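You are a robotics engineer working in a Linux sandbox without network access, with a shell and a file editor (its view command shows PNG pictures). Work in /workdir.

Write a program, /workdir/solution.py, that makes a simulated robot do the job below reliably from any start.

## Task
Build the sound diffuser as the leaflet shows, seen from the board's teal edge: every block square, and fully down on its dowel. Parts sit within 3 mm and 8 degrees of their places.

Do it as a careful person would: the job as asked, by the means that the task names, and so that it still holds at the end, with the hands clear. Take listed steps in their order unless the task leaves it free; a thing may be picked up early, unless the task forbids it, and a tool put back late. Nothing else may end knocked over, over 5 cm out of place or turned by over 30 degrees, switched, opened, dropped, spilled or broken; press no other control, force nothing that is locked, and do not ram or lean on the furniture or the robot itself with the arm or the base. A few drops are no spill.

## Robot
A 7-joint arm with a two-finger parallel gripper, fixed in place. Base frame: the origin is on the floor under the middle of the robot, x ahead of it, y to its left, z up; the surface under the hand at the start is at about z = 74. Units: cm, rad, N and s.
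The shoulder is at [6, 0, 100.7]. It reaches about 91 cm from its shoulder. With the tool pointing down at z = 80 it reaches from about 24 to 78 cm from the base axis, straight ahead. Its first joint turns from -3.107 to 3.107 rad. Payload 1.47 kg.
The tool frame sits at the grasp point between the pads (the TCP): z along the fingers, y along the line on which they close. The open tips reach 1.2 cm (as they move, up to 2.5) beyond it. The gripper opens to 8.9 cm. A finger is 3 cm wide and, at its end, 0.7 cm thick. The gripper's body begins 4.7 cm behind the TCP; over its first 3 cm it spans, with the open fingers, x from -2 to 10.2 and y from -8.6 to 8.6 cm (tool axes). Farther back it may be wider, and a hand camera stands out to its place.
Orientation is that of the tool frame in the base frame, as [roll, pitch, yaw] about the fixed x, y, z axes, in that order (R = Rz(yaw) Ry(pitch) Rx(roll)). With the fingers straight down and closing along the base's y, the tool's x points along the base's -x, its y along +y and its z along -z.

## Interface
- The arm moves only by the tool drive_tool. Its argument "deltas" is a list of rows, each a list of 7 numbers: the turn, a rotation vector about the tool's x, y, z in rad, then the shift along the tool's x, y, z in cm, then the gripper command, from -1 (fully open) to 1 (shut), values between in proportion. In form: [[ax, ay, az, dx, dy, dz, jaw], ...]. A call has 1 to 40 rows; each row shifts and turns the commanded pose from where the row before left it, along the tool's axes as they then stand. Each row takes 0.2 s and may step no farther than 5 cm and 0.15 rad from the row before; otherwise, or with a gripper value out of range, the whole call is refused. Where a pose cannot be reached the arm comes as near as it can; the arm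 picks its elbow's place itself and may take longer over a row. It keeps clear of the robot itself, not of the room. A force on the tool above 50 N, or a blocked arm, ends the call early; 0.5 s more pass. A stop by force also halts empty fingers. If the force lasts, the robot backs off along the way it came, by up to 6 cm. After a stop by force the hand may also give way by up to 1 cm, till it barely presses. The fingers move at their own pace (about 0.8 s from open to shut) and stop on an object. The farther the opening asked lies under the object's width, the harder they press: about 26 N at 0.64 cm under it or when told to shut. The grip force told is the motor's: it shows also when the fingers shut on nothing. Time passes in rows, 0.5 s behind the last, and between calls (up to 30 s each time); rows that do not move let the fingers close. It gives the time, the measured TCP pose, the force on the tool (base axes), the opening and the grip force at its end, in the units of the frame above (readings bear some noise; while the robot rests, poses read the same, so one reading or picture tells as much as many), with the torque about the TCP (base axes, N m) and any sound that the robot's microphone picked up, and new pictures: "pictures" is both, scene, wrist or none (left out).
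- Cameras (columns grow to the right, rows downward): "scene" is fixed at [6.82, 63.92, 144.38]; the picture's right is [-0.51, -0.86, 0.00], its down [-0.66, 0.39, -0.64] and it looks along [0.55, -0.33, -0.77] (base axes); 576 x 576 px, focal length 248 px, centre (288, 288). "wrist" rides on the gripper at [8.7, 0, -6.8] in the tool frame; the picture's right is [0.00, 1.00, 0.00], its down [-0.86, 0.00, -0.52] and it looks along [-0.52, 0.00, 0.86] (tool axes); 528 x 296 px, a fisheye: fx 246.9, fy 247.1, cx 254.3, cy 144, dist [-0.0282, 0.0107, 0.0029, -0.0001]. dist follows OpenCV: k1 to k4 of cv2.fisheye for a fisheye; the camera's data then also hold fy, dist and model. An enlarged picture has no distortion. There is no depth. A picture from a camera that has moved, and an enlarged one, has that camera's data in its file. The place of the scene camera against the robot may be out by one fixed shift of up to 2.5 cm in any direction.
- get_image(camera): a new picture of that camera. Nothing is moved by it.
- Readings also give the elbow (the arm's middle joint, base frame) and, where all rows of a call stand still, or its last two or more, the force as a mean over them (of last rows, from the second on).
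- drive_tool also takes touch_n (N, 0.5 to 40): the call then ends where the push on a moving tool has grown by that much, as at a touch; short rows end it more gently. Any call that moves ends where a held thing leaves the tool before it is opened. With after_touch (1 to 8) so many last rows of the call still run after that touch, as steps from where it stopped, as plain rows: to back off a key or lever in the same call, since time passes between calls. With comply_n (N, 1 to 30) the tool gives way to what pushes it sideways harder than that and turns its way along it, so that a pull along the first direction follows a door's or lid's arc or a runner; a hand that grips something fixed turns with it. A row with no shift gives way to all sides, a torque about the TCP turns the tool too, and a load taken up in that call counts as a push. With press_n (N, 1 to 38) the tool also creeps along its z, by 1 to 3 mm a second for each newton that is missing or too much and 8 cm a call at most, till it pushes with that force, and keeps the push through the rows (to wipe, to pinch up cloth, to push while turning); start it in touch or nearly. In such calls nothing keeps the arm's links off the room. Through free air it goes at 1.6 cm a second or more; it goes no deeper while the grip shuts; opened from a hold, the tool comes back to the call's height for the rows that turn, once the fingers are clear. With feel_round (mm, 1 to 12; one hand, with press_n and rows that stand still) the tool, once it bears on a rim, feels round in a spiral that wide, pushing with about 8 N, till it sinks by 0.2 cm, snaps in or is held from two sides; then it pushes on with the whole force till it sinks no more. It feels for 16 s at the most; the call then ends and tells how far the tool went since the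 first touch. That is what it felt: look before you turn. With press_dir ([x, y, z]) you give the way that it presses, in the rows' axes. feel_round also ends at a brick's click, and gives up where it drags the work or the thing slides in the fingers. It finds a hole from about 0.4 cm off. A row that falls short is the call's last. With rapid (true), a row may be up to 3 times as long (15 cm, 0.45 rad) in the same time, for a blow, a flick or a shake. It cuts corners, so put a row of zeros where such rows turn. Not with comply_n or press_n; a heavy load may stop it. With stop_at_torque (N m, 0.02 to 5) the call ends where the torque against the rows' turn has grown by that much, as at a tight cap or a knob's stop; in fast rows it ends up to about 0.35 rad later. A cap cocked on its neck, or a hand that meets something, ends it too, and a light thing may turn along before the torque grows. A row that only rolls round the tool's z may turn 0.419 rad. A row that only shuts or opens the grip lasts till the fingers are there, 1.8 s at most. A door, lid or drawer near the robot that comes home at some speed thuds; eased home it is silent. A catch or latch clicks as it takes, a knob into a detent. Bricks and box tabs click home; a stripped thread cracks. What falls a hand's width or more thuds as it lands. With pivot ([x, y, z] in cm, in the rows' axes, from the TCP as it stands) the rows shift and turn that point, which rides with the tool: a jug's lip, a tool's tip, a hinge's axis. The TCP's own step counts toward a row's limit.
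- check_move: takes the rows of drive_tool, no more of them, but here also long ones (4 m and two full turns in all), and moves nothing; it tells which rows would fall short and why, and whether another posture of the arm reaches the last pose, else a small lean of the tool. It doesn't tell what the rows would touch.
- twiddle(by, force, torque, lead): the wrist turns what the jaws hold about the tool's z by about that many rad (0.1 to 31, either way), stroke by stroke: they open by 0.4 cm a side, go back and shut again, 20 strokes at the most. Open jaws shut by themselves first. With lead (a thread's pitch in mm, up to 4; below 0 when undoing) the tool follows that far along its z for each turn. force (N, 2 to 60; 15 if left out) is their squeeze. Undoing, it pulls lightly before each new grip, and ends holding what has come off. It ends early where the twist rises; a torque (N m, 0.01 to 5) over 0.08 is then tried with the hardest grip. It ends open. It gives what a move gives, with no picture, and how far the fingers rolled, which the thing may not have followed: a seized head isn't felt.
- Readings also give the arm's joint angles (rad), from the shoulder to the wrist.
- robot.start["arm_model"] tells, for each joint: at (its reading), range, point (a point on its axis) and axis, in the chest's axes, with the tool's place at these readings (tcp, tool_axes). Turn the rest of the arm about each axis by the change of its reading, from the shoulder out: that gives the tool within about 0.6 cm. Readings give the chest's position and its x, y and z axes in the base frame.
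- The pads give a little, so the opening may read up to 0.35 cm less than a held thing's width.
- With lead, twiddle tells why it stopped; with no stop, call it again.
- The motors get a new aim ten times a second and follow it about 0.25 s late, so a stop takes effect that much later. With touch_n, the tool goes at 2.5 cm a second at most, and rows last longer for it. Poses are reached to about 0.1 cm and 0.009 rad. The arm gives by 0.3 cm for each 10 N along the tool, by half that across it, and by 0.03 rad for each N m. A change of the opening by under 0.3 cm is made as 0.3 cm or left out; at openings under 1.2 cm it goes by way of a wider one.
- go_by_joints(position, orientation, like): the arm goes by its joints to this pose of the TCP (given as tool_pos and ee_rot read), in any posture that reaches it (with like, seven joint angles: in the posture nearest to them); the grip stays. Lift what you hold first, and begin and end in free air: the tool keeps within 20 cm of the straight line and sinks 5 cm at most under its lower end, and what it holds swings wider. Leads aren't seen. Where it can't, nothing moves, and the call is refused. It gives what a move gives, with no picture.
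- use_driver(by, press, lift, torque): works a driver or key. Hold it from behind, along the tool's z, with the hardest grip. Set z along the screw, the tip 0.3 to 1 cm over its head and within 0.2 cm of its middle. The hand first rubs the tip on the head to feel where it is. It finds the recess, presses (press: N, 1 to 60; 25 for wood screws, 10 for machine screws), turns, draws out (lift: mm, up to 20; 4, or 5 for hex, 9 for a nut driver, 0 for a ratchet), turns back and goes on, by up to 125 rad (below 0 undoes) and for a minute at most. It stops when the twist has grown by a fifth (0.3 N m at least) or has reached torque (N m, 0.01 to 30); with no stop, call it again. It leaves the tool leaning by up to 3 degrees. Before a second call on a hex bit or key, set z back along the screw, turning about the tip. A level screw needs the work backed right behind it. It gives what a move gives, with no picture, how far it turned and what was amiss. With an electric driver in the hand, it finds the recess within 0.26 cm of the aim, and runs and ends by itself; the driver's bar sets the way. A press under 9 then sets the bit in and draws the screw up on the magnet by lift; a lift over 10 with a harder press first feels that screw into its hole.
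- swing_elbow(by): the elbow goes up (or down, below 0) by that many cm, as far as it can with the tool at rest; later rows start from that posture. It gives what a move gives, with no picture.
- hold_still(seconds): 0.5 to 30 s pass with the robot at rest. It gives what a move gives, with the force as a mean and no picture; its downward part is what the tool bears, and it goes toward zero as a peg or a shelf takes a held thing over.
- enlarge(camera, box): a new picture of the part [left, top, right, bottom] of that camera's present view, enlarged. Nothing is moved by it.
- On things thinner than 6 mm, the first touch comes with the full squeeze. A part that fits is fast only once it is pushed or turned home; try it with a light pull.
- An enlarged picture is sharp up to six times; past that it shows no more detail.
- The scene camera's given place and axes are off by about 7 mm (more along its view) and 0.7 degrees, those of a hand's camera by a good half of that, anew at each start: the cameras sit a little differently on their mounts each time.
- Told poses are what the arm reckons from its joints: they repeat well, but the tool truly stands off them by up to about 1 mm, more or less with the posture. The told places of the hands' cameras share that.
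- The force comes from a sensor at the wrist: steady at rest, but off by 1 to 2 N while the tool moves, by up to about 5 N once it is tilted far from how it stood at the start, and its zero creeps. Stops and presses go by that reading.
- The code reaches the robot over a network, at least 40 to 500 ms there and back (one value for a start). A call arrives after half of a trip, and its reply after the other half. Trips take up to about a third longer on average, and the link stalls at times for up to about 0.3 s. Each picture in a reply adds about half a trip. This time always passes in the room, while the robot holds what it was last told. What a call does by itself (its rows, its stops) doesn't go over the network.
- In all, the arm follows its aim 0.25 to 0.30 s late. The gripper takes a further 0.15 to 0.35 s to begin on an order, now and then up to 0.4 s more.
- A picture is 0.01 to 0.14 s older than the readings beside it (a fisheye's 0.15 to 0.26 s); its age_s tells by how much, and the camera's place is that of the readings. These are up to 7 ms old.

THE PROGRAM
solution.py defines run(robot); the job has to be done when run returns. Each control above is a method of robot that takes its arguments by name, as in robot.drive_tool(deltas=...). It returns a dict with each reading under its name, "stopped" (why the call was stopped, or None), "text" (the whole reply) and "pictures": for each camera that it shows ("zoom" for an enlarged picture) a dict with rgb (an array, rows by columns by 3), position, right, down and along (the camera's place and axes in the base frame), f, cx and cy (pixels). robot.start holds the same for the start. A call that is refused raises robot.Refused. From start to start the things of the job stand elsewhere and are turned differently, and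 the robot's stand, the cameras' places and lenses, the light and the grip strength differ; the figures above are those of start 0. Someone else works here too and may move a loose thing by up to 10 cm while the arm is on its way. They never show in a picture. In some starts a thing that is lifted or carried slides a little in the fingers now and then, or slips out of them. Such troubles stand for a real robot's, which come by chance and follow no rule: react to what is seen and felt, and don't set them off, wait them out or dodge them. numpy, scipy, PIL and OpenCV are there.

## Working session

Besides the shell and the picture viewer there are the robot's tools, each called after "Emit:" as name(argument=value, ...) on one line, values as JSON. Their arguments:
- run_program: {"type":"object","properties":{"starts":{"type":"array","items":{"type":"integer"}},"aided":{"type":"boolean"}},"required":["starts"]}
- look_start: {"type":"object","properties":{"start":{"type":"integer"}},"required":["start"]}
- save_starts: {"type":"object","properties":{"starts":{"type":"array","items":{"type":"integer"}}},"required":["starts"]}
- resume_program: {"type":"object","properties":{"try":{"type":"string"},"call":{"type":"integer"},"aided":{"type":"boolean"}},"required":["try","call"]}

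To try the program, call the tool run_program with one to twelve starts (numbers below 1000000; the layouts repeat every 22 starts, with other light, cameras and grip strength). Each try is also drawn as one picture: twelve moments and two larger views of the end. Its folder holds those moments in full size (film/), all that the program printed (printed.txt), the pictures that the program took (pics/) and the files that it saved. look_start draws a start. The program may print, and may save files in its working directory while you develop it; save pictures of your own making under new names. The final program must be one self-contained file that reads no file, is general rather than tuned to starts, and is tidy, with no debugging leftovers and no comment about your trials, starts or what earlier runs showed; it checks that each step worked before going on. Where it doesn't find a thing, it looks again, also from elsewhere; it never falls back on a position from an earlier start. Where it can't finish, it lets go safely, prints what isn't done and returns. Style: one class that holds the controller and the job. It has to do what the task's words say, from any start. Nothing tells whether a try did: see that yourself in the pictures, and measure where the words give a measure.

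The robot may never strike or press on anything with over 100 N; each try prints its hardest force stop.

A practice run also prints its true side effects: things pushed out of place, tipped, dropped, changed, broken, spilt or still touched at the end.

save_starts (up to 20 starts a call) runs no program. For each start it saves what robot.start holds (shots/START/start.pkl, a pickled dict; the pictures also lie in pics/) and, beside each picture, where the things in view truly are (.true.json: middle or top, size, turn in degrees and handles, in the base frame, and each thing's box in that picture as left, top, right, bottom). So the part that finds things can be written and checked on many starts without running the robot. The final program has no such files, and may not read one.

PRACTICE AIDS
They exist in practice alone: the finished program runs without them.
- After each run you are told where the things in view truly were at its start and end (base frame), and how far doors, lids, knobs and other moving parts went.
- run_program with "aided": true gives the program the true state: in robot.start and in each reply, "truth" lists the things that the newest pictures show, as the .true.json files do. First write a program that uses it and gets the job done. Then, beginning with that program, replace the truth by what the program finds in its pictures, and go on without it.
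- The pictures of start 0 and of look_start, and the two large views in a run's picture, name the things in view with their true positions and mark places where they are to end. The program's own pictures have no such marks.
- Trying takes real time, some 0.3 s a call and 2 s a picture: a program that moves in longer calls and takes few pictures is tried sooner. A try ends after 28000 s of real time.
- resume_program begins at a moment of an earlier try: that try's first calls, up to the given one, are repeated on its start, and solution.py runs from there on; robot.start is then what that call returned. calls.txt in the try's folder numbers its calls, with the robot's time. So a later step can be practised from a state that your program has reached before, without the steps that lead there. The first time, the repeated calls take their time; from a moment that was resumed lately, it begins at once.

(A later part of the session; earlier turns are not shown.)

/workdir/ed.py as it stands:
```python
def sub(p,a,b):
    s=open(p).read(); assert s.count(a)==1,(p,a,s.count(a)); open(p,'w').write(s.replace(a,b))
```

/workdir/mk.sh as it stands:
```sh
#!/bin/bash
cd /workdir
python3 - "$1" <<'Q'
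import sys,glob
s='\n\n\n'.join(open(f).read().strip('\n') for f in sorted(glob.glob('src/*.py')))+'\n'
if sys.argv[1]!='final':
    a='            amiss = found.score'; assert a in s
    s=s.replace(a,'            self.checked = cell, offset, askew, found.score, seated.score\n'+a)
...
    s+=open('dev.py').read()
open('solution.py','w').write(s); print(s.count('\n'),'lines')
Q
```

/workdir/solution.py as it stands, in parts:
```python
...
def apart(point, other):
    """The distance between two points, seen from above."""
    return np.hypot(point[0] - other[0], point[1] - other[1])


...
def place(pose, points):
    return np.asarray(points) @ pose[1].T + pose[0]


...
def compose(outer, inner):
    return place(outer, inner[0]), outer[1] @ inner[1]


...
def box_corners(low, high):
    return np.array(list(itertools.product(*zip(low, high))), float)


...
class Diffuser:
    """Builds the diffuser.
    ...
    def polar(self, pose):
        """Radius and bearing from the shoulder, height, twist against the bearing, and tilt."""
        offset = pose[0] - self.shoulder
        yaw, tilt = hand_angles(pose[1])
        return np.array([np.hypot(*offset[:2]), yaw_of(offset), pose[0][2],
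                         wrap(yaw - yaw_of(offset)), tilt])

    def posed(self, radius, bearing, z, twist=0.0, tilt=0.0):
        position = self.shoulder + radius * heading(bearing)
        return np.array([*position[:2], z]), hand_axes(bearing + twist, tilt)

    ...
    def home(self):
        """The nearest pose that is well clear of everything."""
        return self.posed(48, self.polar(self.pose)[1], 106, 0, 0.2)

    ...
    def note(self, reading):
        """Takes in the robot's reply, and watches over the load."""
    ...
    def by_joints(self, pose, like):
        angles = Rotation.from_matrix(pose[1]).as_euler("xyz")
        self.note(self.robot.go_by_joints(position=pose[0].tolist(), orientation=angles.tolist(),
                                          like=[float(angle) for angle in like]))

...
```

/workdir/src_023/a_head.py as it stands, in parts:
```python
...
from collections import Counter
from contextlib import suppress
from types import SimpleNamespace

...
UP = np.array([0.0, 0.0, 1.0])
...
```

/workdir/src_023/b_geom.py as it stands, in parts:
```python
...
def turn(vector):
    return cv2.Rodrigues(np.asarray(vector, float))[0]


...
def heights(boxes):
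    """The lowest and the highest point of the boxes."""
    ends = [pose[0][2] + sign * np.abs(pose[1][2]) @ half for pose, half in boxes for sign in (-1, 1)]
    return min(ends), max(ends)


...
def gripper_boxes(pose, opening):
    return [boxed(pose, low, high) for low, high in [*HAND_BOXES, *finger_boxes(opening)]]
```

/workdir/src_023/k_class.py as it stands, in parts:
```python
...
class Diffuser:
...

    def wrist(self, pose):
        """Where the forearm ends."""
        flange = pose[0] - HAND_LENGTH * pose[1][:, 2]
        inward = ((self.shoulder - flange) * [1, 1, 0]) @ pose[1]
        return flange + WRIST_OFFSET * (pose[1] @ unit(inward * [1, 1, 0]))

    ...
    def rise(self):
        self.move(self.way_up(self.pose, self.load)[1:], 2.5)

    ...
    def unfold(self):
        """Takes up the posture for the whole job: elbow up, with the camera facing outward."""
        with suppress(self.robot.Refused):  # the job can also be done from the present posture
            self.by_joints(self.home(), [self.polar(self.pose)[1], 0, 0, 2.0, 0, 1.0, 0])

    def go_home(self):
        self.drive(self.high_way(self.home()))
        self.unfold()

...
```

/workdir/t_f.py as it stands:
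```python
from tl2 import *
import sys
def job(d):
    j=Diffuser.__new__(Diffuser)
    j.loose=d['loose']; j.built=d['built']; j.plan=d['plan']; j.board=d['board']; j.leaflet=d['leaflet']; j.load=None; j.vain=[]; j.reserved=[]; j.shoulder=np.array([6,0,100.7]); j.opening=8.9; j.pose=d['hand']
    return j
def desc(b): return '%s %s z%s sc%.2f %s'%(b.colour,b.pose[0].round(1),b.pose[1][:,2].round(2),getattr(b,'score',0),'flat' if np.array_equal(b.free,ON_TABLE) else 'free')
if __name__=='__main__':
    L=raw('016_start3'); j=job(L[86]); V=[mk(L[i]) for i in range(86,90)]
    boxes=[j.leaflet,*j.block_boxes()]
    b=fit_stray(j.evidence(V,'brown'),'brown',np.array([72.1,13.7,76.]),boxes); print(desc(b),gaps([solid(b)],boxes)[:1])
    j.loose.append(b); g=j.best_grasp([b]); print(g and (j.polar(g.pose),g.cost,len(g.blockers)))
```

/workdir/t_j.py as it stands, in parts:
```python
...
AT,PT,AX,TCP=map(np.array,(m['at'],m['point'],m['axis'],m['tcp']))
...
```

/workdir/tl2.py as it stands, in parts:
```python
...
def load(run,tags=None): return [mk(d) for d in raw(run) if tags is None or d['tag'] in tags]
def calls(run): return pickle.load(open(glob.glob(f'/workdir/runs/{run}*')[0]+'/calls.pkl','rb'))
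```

View /workdir/runs/024_start204/film.png

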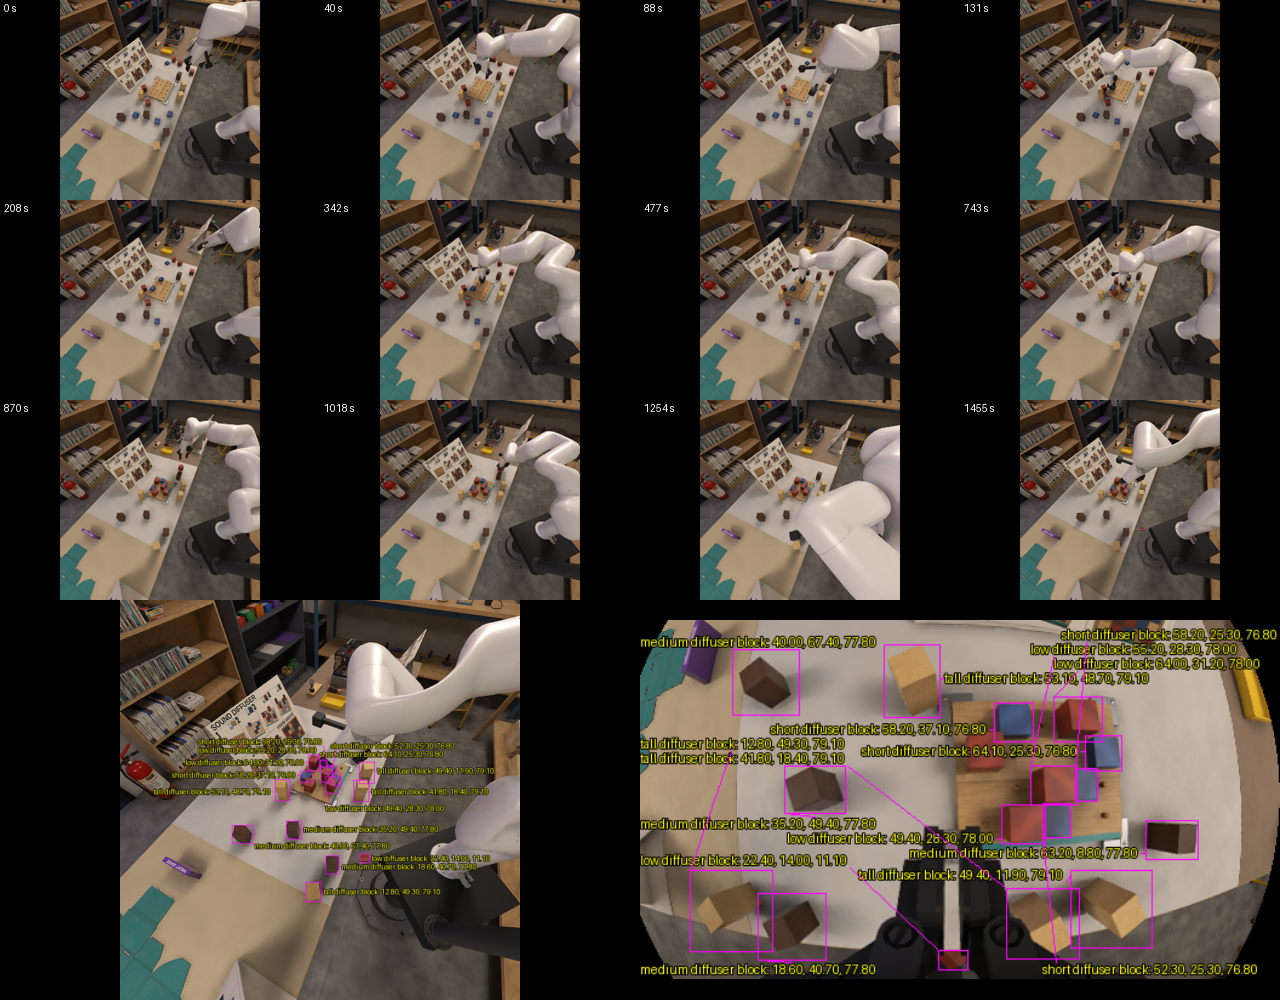

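```bash
cd /workdir && python3 - <<'E'
import json,glob,numpy as np
F=sorted(glob.glob('runs/024_start204/pics/*.json'))
C=[l.split() for l in open('runs/024_start204/calls.txt')]
P=[c for c in C if c[3] in('get_image','enlarge')]
F=[f for f in F if not f.split('/')[-1].startswith('000')]
print(len(F),len(P)); print(list(json.load(open(F[-1])).keys()))
for f,c in list(zip(F,P)):
    j=json.load(open(f)); p=np.array(j['position'])-[6,0,0]; a=np.array(j['along'])
    if 760<float(c[1])<1200 and 'zoom' in f: print(f.split('/')[-1][:3],c[0],c[1],'r%.0f b%.2f z%.0f'%(np.hypot(*p[:2]),np.arctan2(p[1],p[0]),p[2]),np.round(j['position'],0)[:2],end=' | ')
print()
print([ (c[0],c[1]) for c in C if c[3]=='go_by_joints'])
E
```

```text
176 176
['position', 'right', 'down', 'along', 'f', 'cx', 'cy', 'age_s']
446 398 765.9 r81 b0.01 z92 [87.  1.] | 451 403 775.5 r74 b0.01 z91 [80.  1.] | 460 411 788.6 r77 b0.01 z96 [83.  1.] | 463 414 794.6 r77 b0.01 z89 [83.  1.] | 468 419 808.6 r60 b0.61 z96 [56. 34.] | 485 435 835.7 r60 b0.61 z96 [55. 34.] | 488 438 842.2 r86 b0.01 z101 [92.  1.] | 491 441 848.2 r86 b0.01 z93 [92.  1.] | 496 446 858.5 r71 b0.01 z93 [77.  1.] | 505 454 872.0 r77 b0.01 z96 [83.  1.] | 508 457 877.9 r77 b0.01 z89 [83.  1.] | 543 491 939.9 r77 b0.07 z106 [83.  5.] | 546 494 943.6 r64 b0.07 z104 [70.  4.] | 549 497 947.9 r79 b0.07 z103 [85.  5.] | 552 500 953.0 r73 b0.23 z103 [77. 17.] | 555 503 960.1 r73 b-0.10 z103 [78. -7.] | 559 506 968.9 r60 b0.53 z109 [58. 30.] | 562 509 972.6 r47 b0.53 z107 [47. 24.] | 565 512 977.0 r72 b0.53 z107 [68. 36.] | 568 515 982.1 r64 b0.73 z107 [54. 42.] | 571 518 989.1 r64 b0.33 z107 [66. 21.] | 574 521 995.7 r82 b0.08 z99 [87.  7.] | 577 524 1002.2 r82 b0.08 z91 [87.  7.] | 582 529 1012.8 r74 b0.01 z89 [80.  1.] | 591 537 1028.8 r69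 b-0.12 z96 [75. -8.] | 595 541 1038.5 r69 b0.18 z92 [74. 12.] | 598 544 1044.9 r69 b0.18 z83 [74. 12.] | 603 549 1057.9 r66 b-0.07 z92 [72. -5.] | 655 590 1126.0 r60 b0.53 z109 [58. 30.] | 661 594 1132.7 r47 b0.53 z107 [47. 24.] | 
[('1', '3.5'), ('107', '202.8'), ('194', '369.4'), ('296', '567.3'), ('463', '891.1'), ('597', '1138.6'), ('643', '1217.7'), ('689', '1296.0'), ('735', '1372.4'), ('781', '1451.3')]
```

```bash
cd /workdir && sed -n '537,562p' runs/024_start204/calls.txt | tr '\n' ';' && ./mk.sh final && cp solution.py final_024.py && cat >> solution.py <<'E'
np.set_printoptions(suppress=True,precision=2,linewidth=200)
def run(robot):
    s=robot.start; j=Diffuser.__new__(Diffuser); j.robot=robot; j.load=None; j.shoulder=np.array([6,0,100.7]); j.note(s)
    print(j.polar(j.pose),s['joint angles'],s['elbow'],s['width'])
    print([m for m in s.get('arm_model',{}).get('range',[])])
    b=j.polar(j.pose)[1]
    for pose in (j.home(),j.posed(48,b,112,0,0.2),j.posed(56,b,106,0,0.2),j.posed(48,b,106,0,0.7)):
        try: j.by_joints(pose,[b,0,0,2.0,0,1.0,0]); print('ok',j.reading['joint angles']); break
        except robot.Refused as e: print(str(e)[:400])
E
```

```text
537 1028.8 s enlarge;538 1030.3 s drive_tool;539 1036.9 s drive_tool;540 1038.3 s hold_still;541 1038.5 s enlarge;542 1043.3 s drive_tool;543 1044.7 s hold_still;544 1044.9 s enlarge;545 1048.0 s drive_tool;546 1050.5 s drive_tool;547 1056.3 s drive_tool;548 1057.7 s hold_still;549 1057.9 s enlarge;550 1059.5 s drive_tool;551 1060.9 s hold_still;552 1063.0 s drive_tool;553 1066.3 s drive_tool;554 1067.9 s drive_tool;555 1069.3 s drive_tool;556 1071.5 s drive_tool;557 1072.8 s hold_still;558 1073.1 s get_image;559 1075.2 s drive_tool;560 1078.2 s drive_tool;561 1079.6 s hold_still;562 1079.8 s get_image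;1508 lines
```

Emit:
resume_program(try="024_start204", call=556)

```text
start 204: the program ran to its end; ended at 1072 s after 4 calls; force stops 0; side effects: df low2 is still touched; picture: runs/025_start204/film.png
truly, at the start (base frame, cm): medium diffuser block middle [18.6, 40.7, 77.8], turned 66.0 degrees; short diffuser block middle [39.1, 57.4, 75.3], turned -130.0 degrees; tall diffuser block middle [53.1, 48.7, 79.1], turned 68.0 degrees; low diffuser block middle [64.8, -6.7, 76.5], turned -121.0 degrees; medium diffuser block middle [35.2, 49.4, 77.8], turned -26.0 degrees; low diffuser block middle [81.4, -1.8, 76.5], turned -152.0 degrees; tall diffuser block middle [49.4, 11.9, 79.1], turned 73.0 degrees; medium diffuser block middle [63.2, 8.8, 77.8], turned 130.0 degrees; short diffuser block middle [88.3, 10.5, 75.3], turned 114.0 degrees; medium diffuser block middle [40.0, 67.4, 77.8], turned 72.0 degrees; low diffuser block middle [89.9, 1.6, 76.5], turned 157.0 degrees; short diffuser block middle [30.7, 32.2, 75.3], turned 52.0 degrees; tall diffuser block middle [40.7, 19.3, 79.1], turned 173.0 degrees; tall diffuser block middle [12.8, 49.3, 79.1], turned 170.0 degrees; low diffuser block middle [45.6, 45.4, 76.5], turned 88.0 degrees; short diffuser block middle [28.6, 43.3, 75.3], turned 65.0 degrees
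truly, at the end (base frame, cm): medium diffuser block middle [18.6, 40.7, 77.8], turned 66.0 degrees; short diffuser block middle [64.1, 25.3, 76.8], turned -45.0 degrees; tall diffuser block middle [53.1, 48.7, 79.1], turned 68.0 degrees; low diffuser block middle [64.0, 31.2, 78.0], turned -45.0 degrees; medium diffuser block middle [35.2, 49.4, 77.8], turned -26.0 degrees; low diffuser block middle [49.4, 28.3, 78.0], turned -135.0 degrees; tall diffuser block middle [49.4, 11.9, 79.1], turned 73.0 degrees; medium diffuser block middle [63.2, 8.8, 77.8], turned 130.0 degrees; short diffuser block middle [52.3, 25.3, 76.8], turned 45.0 degrees; medium diffuser block middle [40.0, 67.4, 77.8], turned 72.0 degrees; low diffuser block middle [55.1, -1.6, 103.3], turned -90.0 degrees; short diffuser block middle [58.2, 37.1, 76.8], turned 45.0 degrees; tall diffuser block middle [40.7, 19.3, 79.1], turned 173.0 degrees; tall diffuser block middle [12.8, 49.3, 79.1], turned 170.0 degrees; low diffuser block middle [55.2, 28.3, 78.0], turned -45.0 degrees; short diffuser block middle [58.2, 25.3, 76.8], turned 45.0 degrees
[ 49.97  -0.03 108.02  -0.01   0.7 ] [-1.497, 0.316, 1.808, 1.808, 2.466, -0.796, -2.557] [11.7, -7.61, 128.9] 4.0
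[[-3.05433, 3.05433], [-2.02458, 2.05949], [-3.05433, 3.05433], [-0.05236, 3.15905], [-3.05433, 3.05433], [-1.65806, 3.10669], [-3.05433, 3.05433]]
it found no way there; nothing moved
it found no way there; nothing moved
it found no way there; nothing moved
it found no way there; nothing moved
```

```bash
cd /workdir && export OMP_NUM_THREADS=1 && cat > t_u.py <<'E'
from t_j import *
TA=np.array(m['tool_axes'])
def fk(q):
    pose=TCP,TA.T
    for k in range(6,-1,-1):
        D=turn(AX[k]*(q[k]-AT[k])); pose=PT[k]+D@(pose[0]-PT[k]),D@pose[1]
    return pose[0]+s['chest position'],pose[1]
j=Diffuser.__new__(Diffuser); j.shoulder=np.array([6,0,100.7])
def low(P): return heights(gripper_boxes(P,4))[0]
if __name__=='__main__':
    print(TA.round(2).tolist(),Rotation.from_euler('xyz',s['ee_rot']).as_matrix().round(2).tolist())
    q0=np.array([-1.497, 0.316, 1.808, 1.808, 2.466, -0.796, -2.557])
    for goal in ([0,0,0,2.0,0,1.0,0],[0,-.2,0,1.8,0,1.2,0]):
        print(np.array([[*j.polar(fk(q))[[0,1,2,4]],low(fk(q))] for q in np.linspace(q0,goal,7)]).round(1).tolist())
    # postures met at unfold in earlier runs
    Q=[]
    for d in sorted(sum([glob.glob(f'runs/{r}*') for r in ('016','017','018','019','02')],[])):
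        try: C=[c for c in pickle.load(open(d+'/calls.pkl','rb')) if 'joint angles' in c]
        except Exception: continue
        Q+=[(a['joint angles'],c['joint angles'],a['n']) for a,c in zip(C,C[1:]) if 'unfold' in c['by']]
    pickle.dump(Q,open('tmp/unf.pkl','wb'))
    print(len(Q),np.median([q[1] for q in Q],0)); F=[q for q in Q if q[2]>2 and (abs(q[0][4])>1.57 or abs(q[0][2])>1.2)]
    for q in F: print(np.round(q[0],1))
E
python3 t_u.py
```

```text
[[-1.0, -0.0, -0.0], [-0.0, 1.0, -0.0], [0.0, -0.0, -1.0]] [[-1.0, -0.0, -0.0], [-0.0, 1.0, 0.0], [0.0, 0.0, -1.0]]
[[50.0, -0.0, 108.0, 0.7, 105.2], [59.0, -0.1, 109.6, 1.0, 107.0], [64.7, -0.0, 112.2, 1.2, 109.7], [66.4, 0.1, 112.3, 1.1, 109.6], [64.3, 0.1, 108.7, 0.9, 105.6], [58.5, 0.1, 103.3, 0.5, 100.0], [50.6, -0.0, 99.4, 0.1, 96.9]]
[[50.0, -0.0, 108.0, 0.7, 105.2], [59.9, -0.1, 112.3, 1.0, 109.7], [65.4, 0.0, 118.5, 1.3, 115.2], [66.4, 0.1, 122.0, 1.2, 118.8], [63.6, 0.2, 121.3, 1.0, 118.5], [57.3, 0.2, 118.4, 0.7, 115.3], [49.2, -0.0, 116.5, 0.3, 113.7]]
307 [ 0.62 -0.16  0.01  2.    0.    1.1  -0.  ]
[-1.7  0.3  2.1  2.  -0.4  1.1  0.3]
[-1.4  0.6  2.   2.  -0.7  1.3  0.5]
[-1.7  0.4  2.1  2.  -0.4  1.2  0.3]
[-1.4  0.6  2.   2.  -0.7  1.3  0.5]
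[-1.9  0.3  2.2  2.  -0.3  1.1  0.2]
[-1.5  0.4  2.   2.  -0.5  1.2  0.3]
[-1.4  0.6  2.   2.  -0.7  1.3  0.5]
[-1.7  0.4  2.1  2.  -0.4  1.2  0.3]
[-1.7  0.3  2.1  2.  -0.3  1.1  0.3]
[-1.7  0.3  2.1  2.  -0.3  1.1  0.3]
[-1.4  0.6  2.   2.  -0.7  1.3  0.5]
[-1.9  0.3  2.2  2.  -0.3  1.1  0.2]
[-1.6  0.4  2.1  2.  -0.4  1.2  0.3]
[ 1.4  0.5 -0.9  1.3 -2.7 -1.4  2.8]
[-1.7 -0.6  2.   1.3 -2.5 -1.4  2.7]
[ 2.2  0.4 -2.1  2.   0.4  1.2 -0.3]
[ 1.4  0.5 -0.9  1.3 -2.7 -1.4  2.8]
[ 2.5  0.4 -2.1  2.   0.4  1.2 -0.3]
[ 2.6  0.5 -2.   2.   0.5  1.2 -0.4]
[ 2.9  0.5 -2.   2.   0.6  1.2 -0.4]
[ 1.3  0.4 -2.   2.   0.4  1.2 -0.3]
[-1.8  0.3  2.1  2.  -0.4  1.2  0.3]
[ 2.6  0.5 -2.   2.   0.5  1.2 -0.4]
[ 1.4  0.5 -0.9  1.3 -2.7 -1.4  2.8]
[-0.9  0.4  2.   2.  -0.4  1.2  0.3]
[ 2.6  0.5 -2.   2.   0.5  1.2 -0.4]
[-0.9  0.5  2.   2.  -0.5  1.2  0.4]
[ 1.3  0.7 -1.4  1.3 -2.3 -1.5  2.6]
[ 2.4  0.4 -2.   2.   0.5  1.2 -0.4]
[ 1.5  0.5 -0.9  1.2 -2.7 -1.4  2.8]
[-0.4  0.5  2.   2.  -0.6  1.2  0.4]
[ 2.9  0.5 -2.   2.   0.5  1.2 -0.4]
[-0.4  1.   2.   1.9 -1.   1.6  0.7]
[ 2.7  0.2 -2.5  2.   0.1  1.1 -0.1]
[-1.1  0.4  2.1  2.  -0.4  1.2  0.3]
[-0.4  1.   2.   1.9 -1.   1.6  0.7]
[ 0.1  0.6  1.2  1.3  2.5 -1.4 -2.7]
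[-1.1 -0.6  1.9  1.3 -2.5 -1.4  2.7]
[ 1.   0.8 -1.6  1.3 -2.2 -1.6  2.5]
[ 2.7  0.4 -2.   2.   0.4  1.2 -0.3]
[-0.8  0.4  2.1  2.  -0.4  1.2  0.3]
[-0.7  0.3  2.2  2.  -0.3  1.1  0.2]
[-1.3  0.2  2.7  2.  -0.1  1.1  0.1]
[-0.1  0.6  2.   2.  -0.7  1.3  0.5]
```

```bash
cd /workdir && export OMP_NUM_THREADS=1 && cat > t_u2.py <<'E'
from t_u import *
rng=np.random.default_rng(0); H=j.posed(48,0,106,0,0.2); RG=np.array(m['range']); R=[]
for _ in range(400):
    q0=rng.uniform(RG[:,0],RG[:,1]); q3=q0[2]
    def err(q):
        P=fk(q); return np.r_[(P[0]-H[0])/20,Rotation.from_matrix(P[1]@H[1].T).as_rotvec(),.02*(q[2]-q3)]
    r=least_squares(err,q0,bounds=RG.T,max_nfev=60)
    if np.abs(r.fun[:6]).max()>.01: continue
    q=r.x
    # elbow height
    e=PT[3].copy()
    for k in (2,1,0): e=PT[k]+turn(AX[k]*(q[k]-AT[k]))@(e-PT[k])
    if e[2]<10: continue
    P=[fk(x) for x in np.linspace(q,[0,-.2,0,1.8,0,1.2,0],13)]; pol=np.array([j.polar(p) for p in P])
    R.append((min(map(low,P)),pol[:,0].max(),pol[:,0].min(),np.abs(pol[:,1]).max(),e[2],*q))
R=np.array(sorted(R)); print(len(R)); print(R[:8].round(1)); print(np.percentile(R[:,:4],[0,10,50,90,100],axis=0).round(1))
E
python3 t_u2.py
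```

```text
171
[[86.2 49.5 44.9  0.2 13.8 -1.3  1.2  2.1  1.9 -1.1  1.7  0.8]
 [89.4 49.8 47.1  0.1 20.5  1.5  0.9 -2.   1.9  0.9  1.5 -0.6]
 [89.9 49.8 47.3  0.1 21.3 -1.5  0.8  2.   1.9 -0.9  1.4  0.6]
 [92.1 50.  48.   0.1 24.1 -1.6  0.7  2.   2.  -0.7  1.3  0.5]
 [92.1 50.  48.   0.1 24.1 -1.6  0.7  2.   2.  -0.7  1.3  0.5]
 [92.1 50.  48.   0.1 24.1 -1.6  0.7  2.   2.  -0.7  1.3  0.5]
 [92.1 50.  48.   0.1 24.1 -1.6  0.7  2.   2.  -0.7  1.3  0.5]
 [92.1 50.  48.   0.1 24.1 -1.6  0.7  2.   2.  -0.7  1.3  0.5]]
[[ 86.2  49.2  37.6   0. ]
 [ 92.1  49.2  45.4   0. ]
 [103.4  50.2  48.    0.1]
 [103.4  72.5  48.    0.3]
 [103.4  72.8  48.    0.3]]
```

```bash
cd /workdir && export OMP_NUM_THREADS=1 && python3 - <<'E'
from ed import sub
sub('src/a_head.py','from contextlib import suppress\n','from contextlib import suppress\n')
sub('src/k_class.py','''    def wrist(self, pose):''','''    def tool_at(self, angles):
        """The hand's pose at these joint angles."""
        model = self.robot.start["arm_model"]
        pose = np.array(model["tcp"]), np.transpose(model["tool_axes"])
        for angle, at, point, axis in list(zip(angles, model["at"], model["point"], model["axis"]))[::-1]:
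            pose = compose((point, turn(np.multiply(axis, angle - at))), (pose[0] - point, pose[1]))
        return pose[0] + self.robot.start["chest position"], pose[1]

    def wrist(self, pose):''')
sub('src/k_class.py','''        with suppress(self.robot.Refused):  # the job can also be done from the present posture
            self.by_joints(self.home(), [self.polar(self.pose)[1], 0, 0, 2.0, 0, 1.0, 0])
''','''        home, posture = self.home(), [self.polar(self.pose)[1], -0.2, 0, 1.8, 0, 1.2, 0]
        try:
            self.by_joints(home, posture)
        except self.robot.Refused:  # the hand would swing too wide in one go
            for angles in [*np.linspace(self.reading["joint angles"], posture, 6)[1:]]:
                position, axes = self.tool_at(angles)
                with suppress(self.robot.Refused):
                    self.by_joints((position + max(home[0][2] - position[2], 0) * UP, axes), angles)
''')
sub('src/k_class.py','for angles in [*np.linspace(self.reading["joint angles"], posture, 6)[1:]]:','for angles in np.linspace(self.reading["joint angles"], posture, 6)[1:]:')
E
python3 - <<'E'
from t_u import *
out=[]
for d in sorted(glob.glob('runs/02[23]_*')):
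    x=pickle.load(open(d+'/log.pkl','rb'))[-1]; P,h=x['leaflet']; c=place(P,box_corners(-h,h)); top=c[np.argsort(-c[:,2])[:2]]
    out.append((round(float(top[:,2].max())),round(float(min(apart(p,j.shoulder) for p in np.linspace(*top,9))))))
print(sorted(out))
E
./mk.sh final && cat >> solution.py <<'E'
np.set_printoptions(suppress=True,precision=2,linewidth=200)
def run(robot):
    s=robot.start; j=Diffuser.__new__(Diffuser); j.robot=robot; j.load=None; j.shoulder=np.array([6,0,100.7]); j.note(s)
    j.loose=[]; j.built={}; j.leaflet=None; j.opening=0.0
    print(s.get('stopped'),s['contact_force'],j.polar(j.pose),s['joint angles'])
    P=j.tool_at(s['joint angles']); print(P[0]-j.pose[0],np.abs(P[1]-j.pose[1]).max(),np.round(s['arm_model']['at'],2))
    old=j.by_joints
    def bj(p,l):
        try: old(p,l); print(j.polar(j.pose),np.round(j.reading['joint angles'],2),j.reading['stopped'])
        except robot.Refused as e: print('refused'); raise
    j.by_joints=bj
    j.rise(); j.go_home()
E
```

```text
[(101, 73), (101, 88), (101, 89), (101, 89), (101, 89), (101, 91), (101, 93), (101, 94), (101, 94), (102, 76), (102, 77), (102, 86), (102, 86), (102, 87), (102, 88), (102, 88), (102, 88), (102, 88), (102, 88), (102, 93), (102, 94), (102, 97)]
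1522 lines
```

Emit:
resume_program(try="024_start204", call=550)

```text
start 204: the program ran to its end; ended at 1070 s after 8 calls; force stops 0; side effects: df low2 is still touched; picture: runs/026_start204/film.png
truly, at the start (base frame, cm): medium diffuser block middle [18.6, 40.7, 77.8], turned 66.0 degrees; short diffuser block middle [39.1, 57.4, 75.3], turned -130.0 degrees; tall diffuser block middle [53.1, 48.7, 79.1], turned 68.0 degrees; low diffuser block middle [64.8, -6.7, 76.5], turned -121.0 degrees; medium diffuser block middle [35.2, 49.4, 77.8], turned -26.0 degrees; low diffuser block middle [81.4, -1.8, 76.5], turned -152.0 degrees; tall diffuser block middle [49.4, 11.9, 79.1], turned 73.0 degrees; medium diffuser block middle [63.2, 8.8, 77.8], turned 130.0 degrees; short diffuser block middle [88.3, 10.5, 75.3], turned 114.0 degrees; medium diffuser block middle [40.0, 67.4, 77.8], turned 72.0 degrees; low diffuser block middle [89.9, 1.6, 76.5], turned 157.0 degrees; short diffuser block middle [30.7, 32.2, 75.3], turned 52.0 degrees; tall diffuser block middle [40.7, 19.3, 79.1], turned 173.0 degrees; tall diffuser block middle [12.8, 49.3, 79.1], turned 170.0 degrees; low diffuser block middle [45.6, 45.4, 76.5], turned 88.0 degrees; short diffuser block middle [28.6, 43.3, 75.3], turned 65.0 degrees
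truly, at the end (base frame, cm): medium diffuser block middle [18.6, 40.7, 77.8], turned 66.0 degrees; short diffuser block middle [64.1, 25.3, 76.8], turned -45.0 degrees; tall diffuser block middle [53.1, 48.7, 79.1], turned 68.0 degrees; low diffuser block middle [64.0, 31.2, 78.0], turned -45.0 degrees; medium diffuser block middle [35.2, 49.4, 77.8], turned -26.0 degrees; low diffuser block middle [49.4, 28.3, 78.0], turned -135.0 degrees; tall diffuser block middle [49.4, 11.9, 79.1], turned 73.0 degrees; medium diffuser block middle [63.2, 8.8, 77.8], turned 130.0 degrees; short diffuser block middle [52.3, 25.3, 76.8], turned 45.0 degrees; medium diffuser block middle [40.0, 67.4, 77.8], turned 72.0 degrees; low diffuser block middle [78.2, -5.4, 122.1], turned -95.0 degrees; short diffuser block middle [58.2, 37.1, 76.8], turned 45.0 degrees; tall diffuser block middle [40.7, 19.3, 79.1], turned 173.0 degrees; tall diffuser block middle [12.8, 49.3, 79.1], turned 170.0 degrees; low diffuser block middle [55.2, 28.3, 78.0], turned -45.0 degrees; short diffuser block middle [58.2, 25.3, 76.8], turned 45.0 degrees
stopped in row 2: the force on the tool changed by as much as was asked; the commanded pose now lies on the row's line, as far along as the tool got [-0.8, -0.3, 0.6] [68.07 -0.07 81.25 -0.    1.05] [0.391, 0.724, -0.485, 1.784, 2.906, 0.368, -2.604]
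[ 0.03 -0.05  0.06] 0.0009336386287977644 [ 1.62 -0.6  -1.02  2.07 -0.51  1.43 -2.38]
refused
[ 62.75  -0.15 112.82  -0.23   0.92] [-0.6   0.46  0.97  1.37  1.98 -0.92 -2.15] None
[ 70.03  -0.07 126.26  -0.05   1.4 ] [-0.5   0.31  0.78  1.46  1.52 -0.4  -1.66] None
refused
refused
refused
```

```bash
cd /workdir && cat mk.sh && wc -l src/*.py
```

```text
#!/bin/bash
cd /workdir
python3 - "$1" <<'Q'
import sys,glob
s='\n\n\n'.join(open(f).read().strip('\n') for f in sorted(glob.glob('src/*.py')))+'\n'
if sys.argv[1]!='final':
    a='            amiss = found.score'; assert a in s
    s=s.replace(a,'            self.checked = cell, offset, askew, found.score, seated.score\n'+a)
    a='    return end if darker'; assert a in s
    s=s.replace(a,'    view.hole = darker, facing\n'+a)
    s+=open('dev.py').read()
open('solution.py','w').write(s); print(s.count('\n'),'lines')
Q
   51 src/a_head.py
  137 src/b_geom.py
  151 src/c_pics.py
   74 src/d_board.py
  218 src/e_blocks.py
   75 src/f_leaf.py
  806 src/k_class.py
 1512 total
```

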